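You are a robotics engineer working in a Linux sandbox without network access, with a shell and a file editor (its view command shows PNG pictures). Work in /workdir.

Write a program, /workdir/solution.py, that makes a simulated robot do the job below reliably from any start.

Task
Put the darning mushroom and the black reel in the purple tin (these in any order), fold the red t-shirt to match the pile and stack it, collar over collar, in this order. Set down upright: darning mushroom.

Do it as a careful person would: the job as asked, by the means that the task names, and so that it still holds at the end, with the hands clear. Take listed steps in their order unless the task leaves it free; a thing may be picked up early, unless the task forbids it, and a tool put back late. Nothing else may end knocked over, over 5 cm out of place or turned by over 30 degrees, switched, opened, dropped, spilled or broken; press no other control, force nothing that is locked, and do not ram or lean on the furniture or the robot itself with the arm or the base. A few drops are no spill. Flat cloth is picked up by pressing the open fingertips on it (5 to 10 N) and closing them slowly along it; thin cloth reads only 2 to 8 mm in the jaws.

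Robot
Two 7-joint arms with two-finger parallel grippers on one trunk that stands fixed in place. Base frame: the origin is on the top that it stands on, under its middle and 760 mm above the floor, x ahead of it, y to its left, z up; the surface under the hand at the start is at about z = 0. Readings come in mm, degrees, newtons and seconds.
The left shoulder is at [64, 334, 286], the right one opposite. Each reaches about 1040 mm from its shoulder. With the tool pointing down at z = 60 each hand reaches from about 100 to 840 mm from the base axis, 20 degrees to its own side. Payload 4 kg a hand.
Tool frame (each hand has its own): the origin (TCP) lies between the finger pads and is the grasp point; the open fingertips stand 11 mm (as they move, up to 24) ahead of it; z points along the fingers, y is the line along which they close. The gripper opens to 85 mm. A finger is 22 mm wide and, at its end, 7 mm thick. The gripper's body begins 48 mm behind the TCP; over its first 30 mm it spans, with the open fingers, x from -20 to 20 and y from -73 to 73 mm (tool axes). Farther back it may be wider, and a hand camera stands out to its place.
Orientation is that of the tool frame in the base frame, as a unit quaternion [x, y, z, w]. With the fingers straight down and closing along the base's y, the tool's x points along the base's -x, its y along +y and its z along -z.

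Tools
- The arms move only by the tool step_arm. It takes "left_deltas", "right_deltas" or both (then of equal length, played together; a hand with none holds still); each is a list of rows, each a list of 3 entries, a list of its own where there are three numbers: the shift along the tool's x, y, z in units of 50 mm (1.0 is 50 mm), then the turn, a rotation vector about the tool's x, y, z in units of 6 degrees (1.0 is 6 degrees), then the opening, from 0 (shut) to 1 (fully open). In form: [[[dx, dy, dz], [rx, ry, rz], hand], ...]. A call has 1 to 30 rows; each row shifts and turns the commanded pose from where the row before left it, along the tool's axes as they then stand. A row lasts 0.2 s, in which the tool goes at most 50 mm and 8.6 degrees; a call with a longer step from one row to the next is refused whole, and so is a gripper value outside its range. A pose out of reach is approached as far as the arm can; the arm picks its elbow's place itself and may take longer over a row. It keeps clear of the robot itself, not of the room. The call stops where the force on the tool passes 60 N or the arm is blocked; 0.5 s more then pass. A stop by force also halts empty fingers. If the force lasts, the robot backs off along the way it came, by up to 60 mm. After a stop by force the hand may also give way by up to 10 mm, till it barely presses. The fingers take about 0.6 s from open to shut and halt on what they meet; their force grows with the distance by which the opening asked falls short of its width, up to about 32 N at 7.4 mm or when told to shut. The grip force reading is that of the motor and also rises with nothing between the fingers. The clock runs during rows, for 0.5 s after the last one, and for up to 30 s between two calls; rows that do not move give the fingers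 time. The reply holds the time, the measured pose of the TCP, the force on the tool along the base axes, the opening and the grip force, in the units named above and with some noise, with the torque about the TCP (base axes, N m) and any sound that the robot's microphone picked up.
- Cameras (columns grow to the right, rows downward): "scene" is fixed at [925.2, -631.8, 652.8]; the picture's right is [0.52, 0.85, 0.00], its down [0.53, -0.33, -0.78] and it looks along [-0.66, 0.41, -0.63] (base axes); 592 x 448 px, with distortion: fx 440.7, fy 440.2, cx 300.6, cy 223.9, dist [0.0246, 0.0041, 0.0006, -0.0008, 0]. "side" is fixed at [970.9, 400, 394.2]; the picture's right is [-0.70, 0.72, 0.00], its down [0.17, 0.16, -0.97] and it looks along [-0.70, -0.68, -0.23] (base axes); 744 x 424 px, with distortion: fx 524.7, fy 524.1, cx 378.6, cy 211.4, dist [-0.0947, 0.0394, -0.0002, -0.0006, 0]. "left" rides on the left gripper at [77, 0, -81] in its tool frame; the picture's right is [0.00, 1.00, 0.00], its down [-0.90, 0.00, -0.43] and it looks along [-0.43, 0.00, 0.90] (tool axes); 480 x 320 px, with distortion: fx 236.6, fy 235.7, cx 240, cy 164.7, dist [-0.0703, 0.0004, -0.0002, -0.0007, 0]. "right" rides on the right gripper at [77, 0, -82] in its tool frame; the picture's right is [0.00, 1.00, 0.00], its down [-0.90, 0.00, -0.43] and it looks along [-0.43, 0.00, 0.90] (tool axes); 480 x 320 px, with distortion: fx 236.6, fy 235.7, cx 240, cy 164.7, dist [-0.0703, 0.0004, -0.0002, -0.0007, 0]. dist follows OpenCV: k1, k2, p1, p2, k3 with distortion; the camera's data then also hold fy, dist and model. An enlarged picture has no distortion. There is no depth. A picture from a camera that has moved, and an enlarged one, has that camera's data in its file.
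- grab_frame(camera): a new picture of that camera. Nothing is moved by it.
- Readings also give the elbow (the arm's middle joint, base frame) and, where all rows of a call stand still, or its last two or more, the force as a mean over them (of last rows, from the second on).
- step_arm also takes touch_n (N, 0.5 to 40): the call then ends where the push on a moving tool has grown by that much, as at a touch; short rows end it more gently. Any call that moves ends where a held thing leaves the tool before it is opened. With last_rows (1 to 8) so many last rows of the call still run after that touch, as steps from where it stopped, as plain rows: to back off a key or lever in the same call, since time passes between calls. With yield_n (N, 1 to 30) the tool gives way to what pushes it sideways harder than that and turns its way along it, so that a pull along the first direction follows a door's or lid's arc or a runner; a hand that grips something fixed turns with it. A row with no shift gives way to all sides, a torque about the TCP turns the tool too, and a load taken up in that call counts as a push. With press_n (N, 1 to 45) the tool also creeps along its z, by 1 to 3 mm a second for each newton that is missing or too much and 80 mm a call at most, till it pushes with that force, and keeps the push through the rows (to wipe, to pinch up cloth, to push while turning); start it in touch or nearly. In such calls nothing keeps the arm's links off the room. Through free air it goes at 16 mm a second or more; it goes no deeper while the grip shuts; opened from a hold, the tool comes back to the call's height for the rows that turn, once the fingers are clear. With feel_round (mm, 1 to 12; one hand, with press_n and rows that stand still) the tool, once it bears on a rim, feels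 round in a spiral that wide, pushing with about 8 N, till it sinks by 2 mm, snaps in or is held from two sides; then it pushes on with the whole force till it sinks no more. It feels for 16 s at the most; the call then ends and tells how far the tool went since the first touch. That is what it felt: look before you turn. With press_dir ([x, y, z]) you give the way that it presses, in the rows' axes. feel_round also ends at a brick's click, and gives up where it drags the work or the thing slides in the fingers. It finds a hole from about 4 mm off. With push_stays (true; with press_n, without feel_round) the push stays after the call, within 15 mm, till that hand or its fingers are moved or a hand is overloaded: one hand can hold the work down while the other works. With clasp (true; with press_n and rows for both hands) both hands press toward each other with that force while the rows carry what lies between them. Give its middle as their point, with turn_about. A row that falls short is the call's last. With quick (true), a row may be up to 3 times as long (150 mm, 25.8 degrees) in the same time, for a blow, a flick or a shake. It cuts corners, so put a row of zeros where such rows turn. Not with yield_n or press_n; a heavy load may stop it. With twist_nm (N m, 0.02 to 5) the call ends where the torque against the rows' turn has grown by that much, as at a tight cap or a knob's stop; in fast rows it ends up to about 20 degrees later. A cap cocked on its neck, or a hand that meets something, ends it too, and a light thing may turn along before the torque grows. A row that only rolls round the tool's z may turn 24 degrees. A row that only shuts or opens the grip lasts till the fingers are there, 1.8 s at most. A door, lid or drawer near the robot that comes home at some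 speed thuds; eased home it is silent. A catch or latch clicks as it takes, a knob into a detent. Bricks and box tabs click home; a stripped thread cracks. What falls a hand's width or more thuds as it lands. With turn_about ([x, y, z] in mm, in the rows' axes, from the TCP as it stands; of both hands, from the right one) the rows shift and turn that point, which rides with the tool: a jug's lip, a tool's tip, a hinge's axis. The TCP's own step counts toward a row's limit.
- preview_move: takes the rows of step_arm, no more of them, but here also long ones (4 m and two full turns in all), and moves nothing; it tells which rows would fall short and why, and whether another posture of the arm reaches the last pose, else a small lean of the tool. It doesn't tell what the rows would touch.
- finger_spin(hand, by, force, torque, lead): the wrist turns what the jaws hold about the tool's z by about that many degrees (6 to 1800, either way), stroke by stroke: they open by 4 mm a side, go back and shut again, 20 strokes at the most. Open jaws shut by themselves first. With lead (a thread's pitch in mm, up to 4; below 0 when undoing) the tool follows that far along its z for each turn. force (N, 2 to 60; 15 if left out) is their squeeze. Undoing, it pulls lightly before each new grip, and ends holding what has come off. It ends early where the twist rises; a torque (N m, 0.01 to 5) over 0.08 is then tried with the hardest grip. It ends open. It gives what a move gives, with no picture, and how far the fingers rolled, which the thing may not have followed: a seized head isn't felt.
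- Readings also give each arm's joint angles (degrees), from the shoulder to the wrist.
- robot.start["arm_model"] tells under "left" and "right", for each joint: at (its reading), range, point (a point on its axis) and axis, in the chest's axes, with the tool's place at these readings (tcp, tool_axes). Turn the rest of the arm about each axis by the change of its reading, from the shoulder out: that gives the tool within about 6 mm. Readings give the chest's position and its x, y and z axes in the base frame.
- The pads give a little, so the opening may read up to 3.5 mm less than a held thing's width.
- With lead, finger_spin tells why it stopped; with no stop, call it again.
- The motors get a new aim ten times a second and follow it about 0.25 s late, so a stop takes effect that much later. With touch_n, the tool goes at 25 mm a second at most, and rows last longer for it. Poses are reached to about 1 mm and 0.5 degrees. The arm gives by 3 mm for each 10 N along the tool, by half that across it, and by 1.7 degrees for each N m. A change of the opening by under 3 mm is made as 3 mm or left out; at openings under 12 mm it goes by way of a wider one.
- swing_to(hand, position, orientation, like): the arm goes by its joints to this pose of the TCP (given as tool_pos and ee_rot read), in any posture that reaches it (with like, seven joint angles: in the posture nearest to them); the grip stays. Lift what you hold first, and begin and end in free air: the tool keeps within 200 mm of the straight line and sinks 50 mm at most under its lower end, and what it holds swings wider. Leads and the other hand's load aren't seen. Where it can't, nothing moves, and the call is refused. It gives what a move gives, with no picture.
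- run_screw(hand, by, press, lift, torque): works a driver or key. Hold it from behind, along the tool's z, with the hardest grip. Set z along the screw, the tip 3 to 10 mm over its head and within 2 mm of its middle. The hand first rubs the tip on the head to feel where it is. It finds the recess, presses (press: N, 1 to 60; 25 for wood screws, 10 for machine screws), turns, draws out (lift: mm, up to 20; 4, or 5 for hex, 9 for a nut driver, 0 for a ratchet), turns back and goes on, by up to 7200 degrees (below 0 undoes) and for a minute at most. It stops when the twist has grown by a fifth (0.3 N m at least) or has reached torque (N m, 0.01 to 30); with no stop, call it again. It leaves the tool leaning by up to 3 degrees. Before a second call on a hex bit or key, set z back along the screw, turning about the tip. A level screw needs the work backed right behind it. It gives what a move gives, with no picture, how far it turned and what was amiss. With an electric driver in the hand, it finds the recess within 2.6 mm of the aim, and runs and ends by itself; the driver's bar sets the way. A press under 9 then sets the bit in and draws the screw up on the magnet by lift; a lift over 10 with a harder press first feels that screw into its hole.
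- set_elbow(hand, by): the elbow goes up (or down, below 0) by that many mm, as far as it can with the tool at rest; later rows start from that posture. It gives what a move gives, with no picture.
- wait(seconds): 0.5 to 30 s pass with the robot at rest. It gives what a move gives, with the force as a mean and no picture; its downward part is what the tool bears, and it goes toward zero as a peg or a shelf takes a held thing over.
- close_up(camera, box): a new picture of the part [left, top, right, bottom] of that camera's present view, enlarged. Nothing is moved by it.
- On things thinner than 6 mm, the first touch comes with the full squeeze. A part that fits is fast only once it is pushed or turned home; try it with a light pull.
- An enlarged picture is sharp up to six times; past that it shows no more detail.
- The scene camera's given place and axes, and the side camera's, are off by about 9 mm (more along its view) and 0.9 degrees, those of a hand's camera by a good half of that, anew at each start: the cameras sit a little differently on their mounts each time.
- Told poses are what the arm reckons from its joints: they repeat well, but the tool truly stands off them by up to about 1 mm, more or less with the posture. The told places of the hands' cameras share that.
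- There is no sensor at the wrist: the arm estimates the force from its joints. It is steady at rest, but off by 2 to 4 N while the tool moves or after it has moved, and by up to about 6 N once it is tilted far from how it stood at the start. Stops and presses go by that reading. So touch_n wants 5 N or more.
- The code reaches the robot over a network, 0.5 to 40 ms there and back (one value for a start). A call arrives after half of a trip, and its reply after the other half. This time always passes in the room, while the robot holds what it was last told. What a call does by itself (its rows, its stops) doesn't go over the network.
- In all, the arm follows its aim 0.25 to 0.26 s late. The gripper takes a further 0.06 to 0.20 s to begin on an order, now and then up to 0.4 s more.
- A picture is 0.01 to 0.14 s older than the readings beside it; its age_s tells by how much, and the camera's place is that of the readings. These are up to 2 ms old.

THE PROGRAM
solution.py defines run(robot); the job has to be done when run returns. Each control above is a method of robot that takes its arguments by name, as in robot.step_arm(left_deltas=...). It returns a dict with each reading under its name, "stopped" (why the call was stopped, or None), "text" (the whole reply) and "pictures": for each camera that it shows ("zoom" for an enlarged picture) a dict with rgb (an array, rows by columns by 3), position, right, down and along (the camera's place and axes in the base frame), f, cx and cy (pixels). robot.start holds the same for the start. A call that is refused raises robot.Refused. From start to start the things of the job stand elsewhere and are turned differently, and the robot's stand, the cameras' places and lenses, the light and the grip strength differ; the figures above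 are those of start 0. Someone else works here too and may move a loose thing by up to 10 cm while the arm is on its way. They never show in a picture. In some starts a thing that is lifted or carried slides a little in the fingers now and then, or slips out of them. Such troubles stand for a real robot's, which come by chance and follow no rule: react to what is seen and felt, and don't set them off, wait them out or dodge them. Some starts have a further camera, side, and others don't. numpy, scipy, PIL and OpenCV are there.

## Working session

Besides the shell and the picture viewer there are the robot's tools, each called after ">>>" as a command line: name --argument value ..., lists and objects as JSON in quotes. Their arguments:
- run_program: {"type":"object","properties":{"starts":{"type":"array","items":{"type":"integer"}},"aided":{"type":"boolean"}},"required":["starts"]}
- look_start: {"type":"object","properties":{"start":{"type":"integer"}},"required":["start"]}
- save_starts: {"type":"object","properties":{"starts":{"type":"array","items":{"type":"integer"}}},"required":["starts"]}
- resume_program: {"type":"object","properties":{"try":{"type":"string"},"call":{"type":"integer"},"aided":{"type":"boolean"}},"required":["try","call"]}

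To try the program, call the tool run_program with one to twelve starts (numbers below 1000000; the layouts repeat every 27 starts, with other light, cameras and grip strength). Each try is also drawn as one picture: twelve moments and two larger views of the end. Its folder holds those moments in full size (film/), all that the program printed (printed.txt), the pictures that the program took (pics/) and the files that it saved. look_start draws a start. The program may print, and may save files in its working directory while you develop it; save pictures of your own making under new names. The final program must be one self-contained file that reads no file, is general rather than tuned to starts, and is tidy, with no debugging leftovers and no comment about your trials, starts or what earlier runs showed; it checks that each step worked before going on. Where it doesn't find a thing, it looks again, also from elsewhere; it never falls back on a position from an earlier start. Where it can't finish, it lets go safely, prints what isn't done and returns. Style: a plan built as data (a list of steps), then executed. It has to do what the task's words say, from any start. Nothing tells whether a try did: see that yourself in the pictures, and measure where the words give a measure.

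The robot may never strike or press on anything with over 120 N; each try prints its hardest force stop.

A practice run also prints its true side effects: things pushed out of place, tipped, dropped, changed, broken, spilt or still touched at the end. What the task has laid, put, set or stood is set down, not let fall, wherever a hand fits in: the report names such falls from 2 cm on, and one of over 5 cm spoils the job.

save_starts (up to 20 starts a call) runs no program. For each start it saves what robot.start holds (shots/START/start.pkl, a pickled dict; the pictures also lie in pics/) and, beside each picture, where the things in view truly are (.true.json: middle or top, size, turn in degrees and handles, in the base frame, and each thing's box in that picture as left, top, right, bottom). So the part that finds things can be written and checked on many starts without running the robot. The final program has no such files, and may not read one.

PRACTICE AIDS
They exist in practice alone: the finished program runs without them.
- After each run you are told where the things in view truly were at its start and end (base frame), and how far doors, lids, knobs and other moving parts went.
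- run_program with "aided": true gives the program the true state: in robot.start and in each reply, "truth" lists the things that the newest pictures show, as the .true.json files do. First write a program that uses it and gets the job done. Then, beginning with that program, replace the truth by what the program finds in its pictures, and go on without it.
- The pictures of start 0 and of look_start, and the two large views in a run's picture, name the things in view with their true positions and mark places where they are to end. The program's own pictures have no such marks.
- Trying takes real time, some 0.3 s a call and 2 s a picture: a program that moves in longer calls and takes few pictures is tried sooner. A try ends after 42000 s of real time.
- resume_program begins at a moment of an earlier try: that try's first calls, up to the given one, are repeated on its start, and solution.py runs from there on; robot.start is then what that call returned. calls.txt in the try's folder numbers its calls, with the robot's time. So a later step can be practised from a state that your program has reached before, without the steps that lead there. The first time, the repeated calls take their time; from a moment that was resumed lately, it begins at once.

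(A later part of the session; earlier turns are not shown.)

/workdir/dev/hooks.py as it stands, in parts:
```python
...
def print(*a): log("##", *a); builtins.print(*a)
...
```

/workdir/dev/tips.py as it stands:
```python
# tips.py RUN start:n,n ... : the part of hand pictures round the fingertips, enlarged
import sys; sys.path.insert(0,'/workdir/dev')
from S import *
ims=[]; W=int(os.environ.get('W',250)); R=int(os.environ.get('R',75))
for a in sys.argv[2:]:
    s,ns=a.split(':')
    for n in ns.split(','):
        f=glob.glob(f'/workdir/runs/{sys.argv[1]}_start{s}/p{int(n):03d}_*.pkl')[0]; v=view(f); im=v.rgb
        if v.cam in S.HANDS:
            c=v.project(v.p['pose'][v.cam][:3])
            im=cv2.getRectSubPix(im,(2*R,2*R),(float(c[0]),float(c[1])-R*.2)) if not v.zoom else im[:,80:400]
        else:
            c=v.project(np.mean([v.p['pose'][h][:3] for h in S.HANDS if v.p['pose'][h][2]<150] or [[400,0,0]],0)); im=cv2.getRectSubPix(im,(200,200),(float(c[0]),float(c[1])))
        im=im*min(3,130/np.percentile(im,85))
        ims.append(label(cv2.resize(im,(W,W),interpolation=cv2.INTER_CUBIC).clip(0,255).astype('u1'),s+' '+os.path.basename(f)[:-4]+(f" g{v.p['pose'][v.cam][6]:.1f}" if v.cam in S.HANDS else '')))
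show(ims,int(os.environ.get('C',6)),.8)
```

```bash
cd /workdir; python3 dev/tips.py 016 14:92,94,97,93,95,98 21:218,220,223,219,221,224 22:151,153,156,152,154,157 13:95,97,100,96,98,101; for s in 14 21 22 13; do grep -A16 "STEP fold_hem" runs/016_start$s/log.txt | grep "\. pinch" | cut -c1-200| head -3; done; grep -A30 "STEP fold_hem" runs/016_start21/log.txt | cut -c1-200 | tail -18
```

```text
  . pinch t=366.1 n2 [4s] l [356 -474 42 -75 11 -28] F[2 -2 1] g40.0 j[70 69 0 41 1 40 5] | r [456 -586 36 -55 3 2] F[0 -1 0] g40.0 j[-36 39 -2 102 -4 38 -17] 
  . pinch t=368.3 n8 [45s] l [356 -473 6 -75 11 -28] F[0 0 4] g40.3 j[70 72 0 42 1 36 5] | r [457 -586 1 -55 3 2] F[0 -1 2] g40.0 j[-37 43 -2 103 -4 33 -16] 
  . pinch t=370.3 n7 [97s] l [372 -470 9 -75 11 -28] F[-2 -1 4] g2.3 j[68 72 -1 41 1 37 6] | r [471 -577 3 -55 3 2] F[-2 -2 8] g2.9 j[-34 43 -1 101 -4 34 -18] 
  . pinch t=846.5 n2 [7s] l [92 -156 40 -33 -13 13] F[0 -1 0] g40.2 j[76 51 -6 78 -6 66 -43] | r [177 -275 44 -53 -22 36] F[-3 4 -1] g40.6 j[-39 41 -11 140 -21 39 -5] 
  . pinch t=586.7 n2 [4s] l [144 -268 41 171 -29 8] F[0 1 0] g40.5 j[66 70 -11 40 -14 88 120] | r [269 -340 43 -9 -35 9] F[0 -2 3] g40.0 j[-10 42 -2 115 -3 59 2] 
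  . pinch t=588.9 n8 [47s] l [143 -269 6 171 -29 8] F[2 0 4] g40.7 j[66 73 -12 41 -13 85 121] | r [269 -340 7 -9 -35 9] F[-1 -1 8] g40.5 j[-10 47 -2 115 -3 54 3] 
  . pinch t=590.8 n7 [84s] l [146 -253 9 171 -29 8] F[1 -1 5] g2.9 j[64 70 -12 47 -13 82 123] | r [271 -324 10 -9 -35 9] F[-1 -3 8] g3.3 j[-8 46 -2 115 -4 55 1] 
  . pinch t=350.1 n2 [3s] l [377 -460 43 -51 25 -26] F[0 1 1] g40.8 j[78 68 12 48 13 34 -35] | r [469 -562 36 -51 3 2] F[0 1 0] g40.4 j[-32 39 0 102 -6 38 -14] 
  . pinch t=352.2 n8 [39s] l [378 -461 8 -51 26 -26] F[0 1 4] g40.8 j[79 71 13 48 13 31 -37] | r [470 -563 1 -51 3 2] F[0 1 5] g40.4 j[-33 43 0 103 -6 33 -13] 
PINCH {'left': (3, 2.2), 'right': (3, 2.2)}
CORR p218_pinch_left.pkl [-2, 1]
CORR p219_pinch_right.pkl [1, -4]
  . pinch t=846.5 n2 [7s] l [92 -156 40 -33 -13 13] F[0 -1 0] g40.2 j[76 51 -6 78 -6 66 -43] | r [177 -275 44 -53 -22 36] F[-3 4 -1] g40.6 j[-39 41 -11 140 -21 39 -5] 
  . pinch t=848.6 n8 [40s] l [92 -156 3 -33 -13 13] F[0 0 3] g40.6 j[76 54 -6 79 -6 62 -43] | r [177 -275 8 -53 -22 36] F[-2 2 4] g41.0 j[-39 49 -11 139 -22 32 -2] 
  . pinch t=850.6 n7 [70s] l [102 -143 6 -34 -13 13] F[-2 -3 4] g3.1 j[74 52 -6 82 -6 60 -42] | r [190 -264 9 -54 -22 36] F[-4 2 6] g2.7 j[-37 49 -12 138 -23 33 -4] 
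  . carry t=855.8 n22 [202s] l [402 69 22 -33 0 0] F[-2 0 -1] g2.7 j[37 38 0 109 0 33 -4] | r [488 -49 27 -53 -14 19] F[0 1 -1] g2.7 j[12 50 -11 87 -19 52 -60] 
  . letgo t=859.1 n12 [105s] l [428 89 88 -33 0 0] F[0 0 -1] g30.0 j[32 31 -1 104 1 45 0] | r [515 -28 92 -53 -14 19] F[-2 2 -1] g29.6 j[15 48 -9 76 -18 64 -66] 
  . look t=861.0 n2 [6s] l [428 89 180 -33 0 0] F[2 -1 -3] g30.0 j[32 24 -1 96 1 60 0] | r [515 -28 179 -53 -14 19] F[-2 2 0] g29.6 j[15 42 -9 70 -18 75 -70] 
  . look t=863.8 swing [8s] l [427 232 421 -15 0 0] F[0 -2 -1] g29.6 j[17 10 3 71 0 100 1] like[15 10 0 71 0 100 0]
  . look t=867.6 swing [13s] r [260 -10 243 -59 7 -21] F[0 -2 0] g29.6 j[72 24 3 87 12 85 -130] like[70 25 0 87 0 86 -129]
  . look t=869.3 n1 [6s] l [427 232 421 -15 0 0] F[1 -2 -1] g30.0 j[17 10 3 71 0 100 1] | r [260 -10 243 -59 7 -21] F[0 -2 0] g41.0 j[72 24 3 87 12 85 -130] 
LOOK p227_look_right.pkl t=869.3 wall=12298 spread 0.27 truth [[502, -31, 12], [454, 74, 9], [420, -8, 6], [377, 13, 27], [472, 42, 2]] 0.28 56.0
FOLDED 222 [[224, -115], [444, 102]] pile [[-155, -445], [104, -192]] area 413 ridges 0.81
## fold up the shirt's hem: the folded shirt is not of the pile's size
  . recover t=870.4 n1 [3s] l [427 232 421 -15 0 0] F[1 -2 -1] g42.1 j[17 10 3 71 0 100 1] 
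  . look t=872.1 swing [5s] r [350 53 234 -63 11 -20] F[0 -1 -1] g40.6 j[71 36 11 71 13 87 -126] like[65 35 0 71 0 88 -128]
  . look t=873.5 swing [4s] l [440 330 420 0 0 0] F[0 -2 -1] g42.1 j[2 10 3 71 0 100 1] like[0 10 0 71 0 100 0]
```

View /workdir/view/a.png

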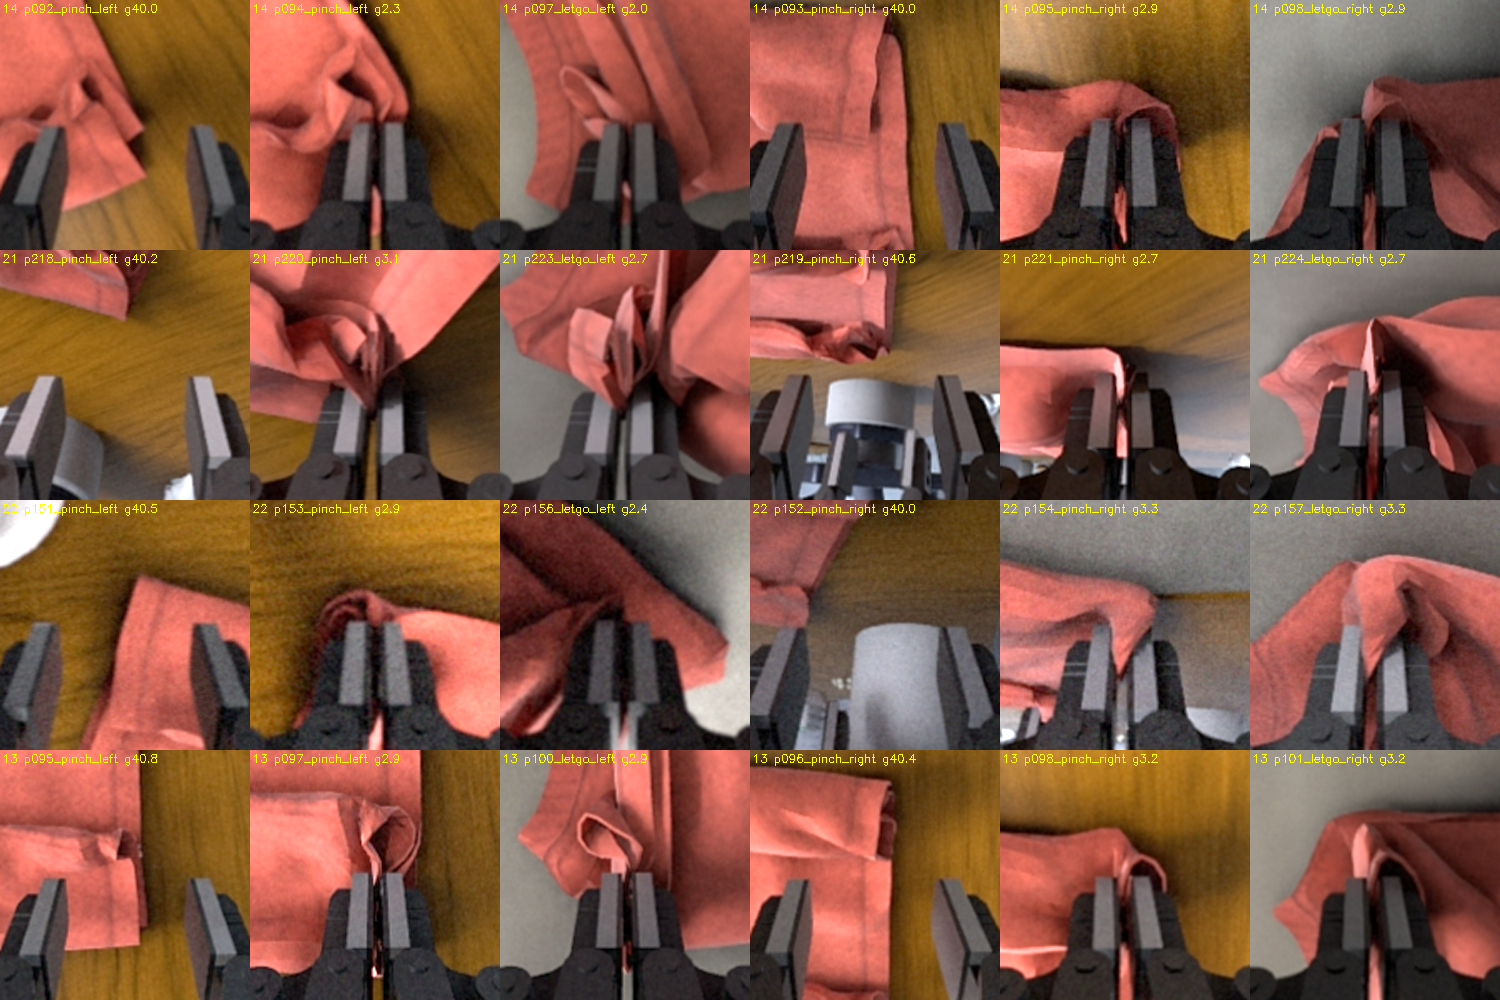

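```bash
cd /workdir; ls runs/016_start14 | grep -v "^p[0-9]"; head -5 runs/016_start14/calls.txt | cut -c1-200; grep -n "" runs/016_start14/calls.txt | awk 'NR>195 && NR<290' | cut -c1-90 | tr '\n' ';' | cut -c1-5000; echo; grep "^LOOK" runs/016_start14/log.txt | cut -c1-70 | head -14; grep -l "resume" dev/*.py; ls runs/008* runs/009* | head -20
```

```text
calls.txt
desk.note
film
film.png
log.txt
pics
printed.txt
solution.py
1 1.1 s step_arm
2 1.8 s step_arm
3 1.8 s grab_frame
4 1.9 s grab_frame
5 3.5 s step_arm
196:196 311.4 s grab_frame;197:197 312.4 s step_arm;198:198 314.5 s step_arm;199:199 316.5 s step_arm;200:200 316.5 s grab_frame;201:201 319.1 s step_arm;202:202 319.1 s grab_frame;203:203 319.2 s grab_frame;204:204 322.1 s step_arm;205:205 322.1 s grab_frame;206:206 323.4 s step_arm;207:207 329.5 s swing_to;208:208 330.5 s step_arm;209:209 330.5 s grab_frame;210:210 332.4 s swing_to;211:211 332.4 s grab_frame;212:212 336.7 s swing_to;213:213 337.9 s step_arm;214:214 337.9 s preview_move;215:215 337.9 s grab_frame;216:216 338.9 s step_arm;217:217 341.1 s step_arm;218:218 343.0 s step_arm;219:219 343.0 s grab_frame;220:220 345.6 s step_arm;221:221 345.6 s grab_frame;222:222 345.7 s grab_frame;223:223 349.0 s step_arm;224:224 349.0 s grab_frame;225:225 350.5 s step_arm;226:226 353.9 s swing_to;227:227 354.8 s step_arm;228:228 354.9 s grab_frame;229:229 355.9 s swing_to;230:230 355.9 s grab_frame;231:231 359.9 s swing_to;232:232 363.7 s swing_to;233:233 365.0 s step_arm;234:234 365.0 s preview_move;235:235 365.1 s grab_frame;236:236 365.1 s grab_frame;237:237 366.1 s step_arm;238:238 368.3 s step_arm;239:239 370.3 s step_arm;240:240 370.4 s grab_frame;241:241 370.4 s grab_frame;242:242 376.4 s step_arm;243:243 376.4 s grab_frame;244:244 376.5 s grab_frame;245:245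 376.5 s grab_frame;246:246 380.5 s step_arm;247:247 380.5 s grab_frame;248:248 380.6 s grab_frame;249:249 381.6 s step_arm;250:250 384.3 s swing_to;251:251 385.4 s swing_to;252:252 386.4 s step_arm;253:253 386.4 s grab_frame;254:254 390.1 s swing_to;255:255 391.1 s step_arm;256:256 391.1 s grab_frame;257:257 391.2 s close_up;258:258 393.9 s swing_to;259:259 393.9 s grab_frame;260:260 396.3 s swing_to;261:261 396.4 s grab_frame;262:262 400.8 s swing_to;263:263 402.7 s swing_to;264:264 404.7 s step_arm;265:265 404.8 s preview_move;266:266 404.8 s grab_frame;267:267 404.9 s grab_frame;268:268 406.0 s step_arm;269:269 408.1 s step_arm;270:270 410.6 s step_arm;271:271 411.6 s step_arm;272:272 412.5 s step_arm;273:273 413.6 s step_arm;274:274 415.6 s step_arm;275:275 416.6 s step_arm;276:276 417.5 s step_arm;277:277 418.6 s step_arm;278:278 421.1 s step_arm;279:279 422.1 s step_arm;280:280 423.0 s step_arm;281:281 423.0 s grab_frame;282:282 423.1 s grab_frame;283:283 424.5 s step_arm;284:284 425.3 s step_arm;285:285 426.2 s step_arm;286:286 427.6 s step_arm;287:287 429.5 s step_arm;288:288 431.4 s step_arm;289:289 434.5 s swing_to;

LOOK p023_look_right.pkl t=106.2 wall=740 spread 0.18 truth [[714, -39
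LOOK p029_look_right.pkl t=134.2 wall=1686 spread 0.29 truth [[467, -3
LOOK p042_look_right.pkl t=178.0 wall=2461 spread 0.81 truth [[517, -5
LOOK p055_look_left.pkl t=222.4 wall=3233 spread 0.92 truth [[503, -64
LOOK p060_look_left.pkl t=229.9 wall=3264 spread 0.92 truth [[503, -64
LOOK p070_look_right.pkl t=270.3 wall=3789 spread 0.71 truth [[503, -6
LOOK p071_look_right.pkl t=272.3 wall=3797 spread 0.71 truth [[503, -6
LOOK p077_look_right.pkl t=302.4 wall=4239 spread 0.59 truth [[495, -6
LOOK p084_look_right.pkl t=332.4 wall=4619 spread 0.56 truth [[444, -5
LOOK p090_look_right.pkl t=354.8 wall=5023 spread 0.54 truth [[440, -5
LOOK p091_look_right.pkl t=355.9 wall=5028 spread 0.53 truth [[440, -5
LOOK p101_look_right.pkl t=386.4 wall=5729 spread 0.27 truth [[757, -3
LOOK p105_look_right.pkl t=396.3 wall=5767 spread 0.27 truth [[757, -3
LOOK p113_look_right.pkl t=439.2 wall=6965 spread 0.26 truth [[754, -3
runs/008_start23:
calls.txt
film
film.png
printed.txt
solution.py

runs/009_start16:
calls.txt
film
film.png
printed.txt
solution.py
```

```bash
cd /workdir; cat > solution.py <<'EOF'
import time, os
def run(robot):
    t = time.time(); print("begin", round(t) % 10000, robot.start["time"], sorted(robot.start), list(robot.start.get("pictures") or []), os.cpu_count())
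    for k in range(3):
        r = robot.wait(seconds=3)
    print("end", round(time.time()) % 10000, r["left_wrist_torque"])
EOF
```

```text
(no output)
```

>>> run_program --starts '[0]' --aided true

```text
start 0: the program ran to its end; ended at 11 s after 3 calls; force stops 0; side effects: none; picture: runs/017_start0/film.png
truly, at the start (base frame, mm): darning mushroom middle [199.0, -119.0, 41.0], turned 135.0 degrees; purple tin top [311.0, -191.0, 13.0], turned 135.0 degrees; black reel middle [221.0, -47.0, 29.0], turned 135.0 degrees; red t-shirt middle [683.0, -362.0, 32.0], its own corners (two of the hem, then the upper outer ends) [[736.0, -303.0, 1.0], [691.0, -360.0, 1.0], [579.0, -328.0, 1.0], [776.0, -378.0, 1.0]], the middle of its top edge [608.0, -406.0, 5.0], 20% lying open; bottle cap middle [351.0, -717.0, 185.0], turned 147.0 degrees; folded yellow t-shirt middle [441.0, -11.0, 40.0], turned 136.0 degrees; water bottle middle [351.0, -717.0, 94.0], turned 147.0 degrees; folded teal t-shirt middle [436.0, -5.0, 19.0], turned 134.0 degrees; white pile board middle [438.0, -7.0, 5.0], turned 135.0 degrees; crumpled tissue middle [320.0, -629.0, 8.0], its own corners [[343.0, -640.0, 0.0], [324.0, -607.0, 0.0], [301.0, -620.0, 0.0], [315.0, -656.0, 0.0]], 56% lying open; butterfly ornament middle [111.0, -741.0, 295.0], turned 135.0 degrees; tub lid middle [339.0, -834.0, 115.0], turned 139.0 degrees; purple tin middle [311.0, -191.0, 27.0], turned 135.0 degrees; bead loop middle [456.0, -751.0, 5.0], turned to 0.0 degrees (shut -35.0, open 35.0); door key middle [491.0, -755.0, 7.0], turned to 0.0 degrees (shut -35.0, open 35.0); blue door tag middle [511.0, -753.0, 4.0], turned to -0.0 degrees (shut -35.0, open 35.0)
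truly, at the end (base frame, mm): darning mushroom middle [199.0, -119.0, 41.0], turned 135.0 degrees; purple tin top [311.0, -191.0, 13.0], turned 135.0 degrees; black reel middle [221.0, -47.0, 29.0], turned 135.0 degrees; red t-shirt middle [683.0, -362.0, 32.0], its own corners (two of the hem, then the upper outer ends) [[736.0, -303.0, 1.0], [691.0, -360.0, 1.0], [579.0, -328.0, 1.0], [776.0, -378.0, 1.0]], the middle of its top edge [608.0, -406.0, 5.0], 20% lying open; bottle cap middle [351.0, -717.0, 185.0], turned 147.0 degrees; folded yellow t-shirt middle [441.0, -11.0, 40.0], turned 136.0 degrees; water bottle middle [351.0, -717.0, 94.0], turned 147.0 degrees; folded teal t-shirt middle [436.0, -5.0, 19.0], turned 134.0 degrees; white pile board middle [438.0, -7.0, 5.0], turned 135.0 degrees; crumpled tissue middle [320.0, -629.0, 8.0], its own corners [[343.0, -640.0, 0.0], [324.0, -607.0, 0.0], [301.0, -620.0, 0.0], [315.0, -656.0, 0.0]], 56% lying open; butterfly ornament middle [111.0, -741.0, 295.0], turned 135.0 degrees; tub lid middle [339.0, -834.0, 115.0], turned 139.0 degrees; purple tin middle [311.0, -191.0, 27.0], turned 135.0 degrees; bead loop middle [456.0, -751.0, 5.0], turned to 0.0 degrees (shut -35.0, open 35.0); door key middle [491.0, -755.0, 7.0], turned to 0.0 degrees (shut -35.0, open 35.0); blue door tag middle [511.0, -753.0, 4.0], turned to -0.0 degrees (shut -35.0, open 35.0)
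truly, parts that move: bead loop turns from -35 (shut) to 35 (open) degrees: 0 at the start, 0 to 0 on the way, 0 at the end; door key turns from -35 (shut) to 35 (open) degrees: 0 at the start, 0 to 0 on the way, 0 at the end; blue door tag turns from -35 (shut) to 35 (open) degrees: -0 at the start, -0 to -0 on the way, -0 at the end
begin 8357 0.0 ['arm_model', 'chest axes', 'chest position', 'left_ee_rot', 'left_elbow', 'left_finger_force', 'left_finger_gap', 'left_ft_force', 'left_joint angles', 'left_tool_pos', 'left_wrist_torque', 'pictures', 'right_ee_rot', 'right_elbow', 'right_finger_force', 'right_finger_gap', 'right_ft_force', 'right_joint angles', 'right_tool_pos', 'right_wrist_torque', 'stopped', 'text', 'time', 'truth'] ['scene', 'right', 'left', 'side'] 2
end 8387 [-0.02, 0.04, 0.03]
```

>>> resume_program --try "016_start14" --call 2 --aided true

```text
start 14: the program ran to its end; ended at 12 s after 3 calls; force stops 0; side effects: none; picture: runs/018_start14/film.png
truly, at the start (base frame, mm): darning mushroom middle [199.0, -119.0, 41.0], turned 135.0 degrees; purple tin top [311.0, -191.0, 13.0], turned 135.0 degrees; black reel middle [221.0, -47.0, 29.0], turned 135.0 degrees; red t-shirt middle [688.0, -363.0, 35.0], its own corners (two of the hem, then the upper outer ends) [[714.0, -398.0, 1.0], [665.0, -377.0, 2.0], [600.0, -288.0, 1.0], [757.0, -350.0, 1.0]], the middle of its top edge [668.0, -341.0, 56.0], 18% lying open; folded yellow t-shirt middle [441.0, -11.0, 41.0], turned 136.0 degrees; folded teal t-shirt middle [436.0, -5.0, 19.0], turned 134.0 degrees; bottle cap middle [351.0, -717.0, 185.0], turned 147.0 degrees; white pile board middle [438.0, -7.0, 5.0], turned 135.0 degrees; water bottle middle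 [351.0, -717.0, 94.0], turned 147.0 degrees; crumpled tissue middle [320.0, -629.0, 8.0], its own corners [[343.0, -640.0, 0.0], [324.0, -607.0, 0.0], [301.0, -620.0, 0.0], [315.0, -656.0, 0.0]], 56% lying open; purple tin middle [311.0, -191.0, 27.0], turned 135.0 degrees; small work board middle [272.0, -152.0, 5.0], turned 135.0 degrees; bead loop middle [456.0, -751.0, 5.0], turned to 0.0 degrees (shut -35.0, open 35.0); butterfly ornament middle [112.0, -741.0, 295.0], turned 135.0 degrees; door key middle [491.0, -755.0, 7.0], turned to 0.0 degrees (shut -35.0, open 35.0)
truly, at the end (base frame, mm): darning mushroom middle [199.0, -119.0, 41.0], turned 135.0 degrees; purple tin top [311.0, -191.0, 13.0], turned 135.0 degrees; black reel middle [221.0, -47.0, 29.0], turned 135.0 degrees; red t-shirt middle [688.0, -363.0, 35.0], its own corners (two of the hem, then the upper outer ends) [[714.0, -398.0, 1.0], [665.0, -377.0, 2.0], [600.0, -288.0, 1.0], [757.0, -350.0, 1.0]], the middle of its top edge [668.0, -341.0, 56.0], 18% lying open; folded yellow t-shirt middle [441.0, -11.0, 41.0], turned 136.0 degrees; folded teal t-shirt middle [436.0, -5.0, 19.0], turned 134.0 degrees; bottle cap middle [351.0, -717.0, 185.0], turned 147.0 degrees; white pile board middle [438.0, -7.0, 5.0], turned 135.0 degrees; water bottle middle [351.0, -717.0, 94.0], turned 147.0 degrees; crumpled tissue middle [320.0, -629.0, 8.0], its own corners [[343.0, -640.0, 0.0], [324.0, -607.0, 0.0], [301.0, -620.0, 0.0], [315.0, -656.0, 0.0]], 56% lying open; purple tin middle [311.0, -191.0, 27.0], turned 135.0 degrees; small work board middle [272.0, -152.0, 5.0], turned 135.0 degrees; bead loop middle [456.0, -751.0, 5.0], turned to 0.0 degrees (shut -35.0, open 35.0); butterfly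 ornament middle [112.0, -741.0, 295.0], turned 135.0 degrees; door key middle [491.0, -755.0, 7.0], turned to 0.0 degrees (shut -35.0, open 35.0)
truly, parts that move: bead loop turns from -35 (shut) to 35 (open) degrees: 0 at the start, 0 to 0 on the way, 0 at the end; door key turns from -35 (shut) to 35 (open) degrees: 0 at the start, 0 to 0 on the way, 0 at the end
begin 8472 1.8 ['arm_model', 'chest axes', 'chest position', "left joints allow a turn about the tool's z of", 'left_ee_rot', 'left_elbow', 'left_finger_force', 'left_finger_gap', 'left_ft_force', 'left_joint angles', 'left_mean force', 'left_tool_pos', 'left_wrist_torque', 'pictures', "right joints allow a turn about the tool's z of", 'right_ee_rot', 'right_elbow', 'right_finger_force', 'right_finger_gap', 'right_ft_force', 'right_joint angles', 'right_mean force', 'right_tool_pos', 'right_wrist_torque', 'stopped', 'text', 'time', 'truth'] [] 2
end 8503 [0.0, -0.03, 0.0]
```

```bash
cd /workdir; for s in 13 14 19; do grep -B3 -A12 -m1 "STEP stack" runs/016_start$s/log.txt | grep "LOOK\|CHOSE\|FOLDED\|  ->" | cut -c1-170; grep "^CAL\|^DESK" runs/016_start$s/log.txt; ls shots/$s/pics | grep png | tr '\n' ' '; done; cat /tmp/ed1.py; grep -A22 -m1 "STEP stack" runs/016_start14/log.txt | tail -14 | cut -c1-210
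```

```text
LOOK p104_look_right.pkl t=368.5 wall=5093 spread 0.27 truth [[786, -272, 6], [711, -204, 7], [652, -322, 7], [674, -309, 28], [744, -239, 2]] 0.28 39.0
FOLDED 223 [[219, -102], [439, 101]] pile [[-177, -468], [42, -262]] area 402 ridges 0.62
   -> [428, -521] 42 [[219, -99], [435, 99]] fill 0.95
LOOK p108_look_right.pkl t=376.2 wall=5122 spread 0.27 truth [[786, -272, 6], [711, -204, 7], [652, -322, 7], [674, -309, 28], [744, -239, 2]] 0.28 39.0
FOLDED 227 [[220, -97], [437, 100]] pile [[-189, -468], [38, -259]] area 402 ridges 0.57
   -> [426, -518] 42 [[220, -98], [436, 98]] fill 0.95
CHOSE cost 8.6 span 0 left [668, -202] in -138 -> [348, -1, 72] right [770, -307] in -123 -> [458, -98, 75] stroke -132 cpu 0.6
CAL {'left': [5, 0, -4], 'right': [-3, -4, -3]}
DESK [449, -1] 47 [223, 187] true [442.0, -2.0, 40.0] 136.0 places 1024
000_left.png 000_right.png 000_scene.png 000_side.png LOOK p101_look_right.pkl t=386.4 wall=5729 spread 0.27 truth [[757, -327, 6], [702, -245, 9], [639, -302, 21], [720, -383, 16], [735, -272, 2]] 0.28 46.0
FOLDED 224 [[212, -104], [436, 107]] pile [[-210, -493], [22, -263]] area 414 ridges 0.5
   -> [406, -541] 38 [[213, -106], [433, 104]] fill 0.89
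LOOK p105_look_right.pkl t=396.3 wall=5767 spread 0.27 truth [[757, -327, 6], [702, -245, 9], [639, -302, 21], [720, -383, 16], [735, -272, 2]] 0.28 46.0
FOLDED 227 [[214, -106], [436, 102]] pile [[-215, -494], [22, -265]] area 414 ridges 0.4
   -> [405, -539] 37 [[214, -105], [436, 103]] fill 0.89
CHOSE cost 5.9 span 0 left [681, -242] in -143 -> [351, -16, 72] right [753, -365] in -128 -> [456, -111, 75] stroke -132 cpu 0.5
CAL {'left': [3, 4, -3], 'right': [-3, 2, 8]}
DESK [448, -16] 47 [224, 188] true [441.0, -11.0, 41.0] 136.0 places 1184
000_left.png 000_right.png 000_scene.png 000_side.png LOOK p092_look_right.pkl t=369.0 wall=5105 spread 0.28 truth [[766, -325, 10], [679, -231, 11], [622, -314, 9], [694, -362, 29], [743, -274, 2]] 0.29 45.0
FOLDED 225 [[211, -97], [433, 111]] pile [[-215, -483], [22, -270]] area 425 ridges 0.51
   -> [410, -541] 39 [[211, -104], [434, 105]] fill 0.91
LOOK p096_look_right.pkl t=376.4 wall=5132 spread 0.28 truth [[766, -325, 10], [679, -231, 11], [622, -314, 9], [694, -362, 29], [743, -274, 2]] 0.29 45.0
FOLDED 227 [[211, -104], [433, 105]] pile [[-227, -483], [12, -266]] area 427 ridges 0.5
   -> [410, -540] 39 [[211, -104], [433, 104]] fill 0.92
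CHOSE cost 6.9 span 0 left [665, -243] in -141 -> [347, -10, 72] right [758, -353] in -126 -> [456, -105, 75] stroke -131 cpu 0.6
CAL {'left': [-5, 2, 12], 'right': [-2, 0, 2]}
DESK [446, -10] 47 [225, 188] true [441.0, -11.0, 40.0] 136.0 places 1160
000_left.png 000_right.png 000_scene.png 000_side.png import sys; sys.path.insert(0,'/workdir/dev')
def sub(f,a,b):
    p='/workdir/src/'+f+'.py'; s=open(p).read(); assert s.count(a)==1,(f,a,s.count(a)); open(p,'w').write(s.replace(a,b))
def cut(f,a,z,b):
    p='/workdir/src/'+f+'.py'; s=open(p).read(); assert s.count(a)==1,(f,a,s.count(a)); i=s.index(a); j=s.index(z,i) if z else len(s); open(p,'w').write(s[:i]+b+s[j:])
   -> [405, -539] 37 [[214, -105], [436, 103]] fill 0.89
CHOSE cost 5.9 span 0 left [681, -242] in -143 -> [351, -16, 72] right [753, -365] in -128 -> [456, -111, 75] stroke -132 cpu 0.5
  . ready t=400.8 swing [15s] l [705 -231 180 -53 16 -41] F[1 -2 -2] g40.3 j[24 60 -20 48 -14 39 32] like[31 58 0 48 0 43 21]
  . ready t=402.7 swing [7s] r [776 -350 180 -38 18 -24] F[0 -1 -2] g40.0 j[17 51 16 56 16 61 -52] like[11 50 0 55 0 63 -48]
  . ready t=404.7 n3 [6s] l [705 -231 83 -53 16 -48] F[1 -2 -1] g52.5 j[16 70 -34 56 -17 23 48] | r [776 -350 76 -38 4 -24] F[1 -1 -1] g52.8 j[13 69 14 31 12 80 -47] 
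  PREVIEW 19 every row is in reach
PINCH {'left': (8, 5.0), 'right': (8, 5.0)}
CORR p106_pinch_left.pkl [1, 2]
CORR p107_pinch_right.pkl [3, 1]
  . pinch t=406.0 n2 [4s] l [707 -229 50 -52 16 -48] F[2 -1 0] g52.5 j[16 73 -35 56 -17 21 50] | r [779 -349 45 -38 4 -24] F[0 -1 0] g52.8 j[13 72 14 31 12 77 -48] 
  . pinch t=408.1 n8 [51s] l [706 -230 14 -53 16 -48] F[2 -1 3] g52.5 j[15 77 -37 56 -16 19 53] | r [779 -349 8 -38 4 -24] F[-1 0 4] g52.8 j[13 74 14 33 11 74 -50] 
  . pinch t=410.6 n7 [133s] l [687 -244 13 -53 16 -49] F[4 0 -1] g1.7 j[16 76 -37 59 -17 15 52] | r [765 -369 11 -38 4 -24] F[0 0 3] g6.7 j[12 70 14 41 12 68 -50] 
  . pinch t=411.6 n1 [54s] l [687 -244 13 -53 16 -48] F[4 0 -1] g17.7 j[16 76 -37 59 -17 15 52] 
  . pinch t=412.5 n2 [55s] l [702 -232 25 -53 16 -48] F[1 -2 -2] g51.6 j[15 76 -37 57 -16 18 52] 
```

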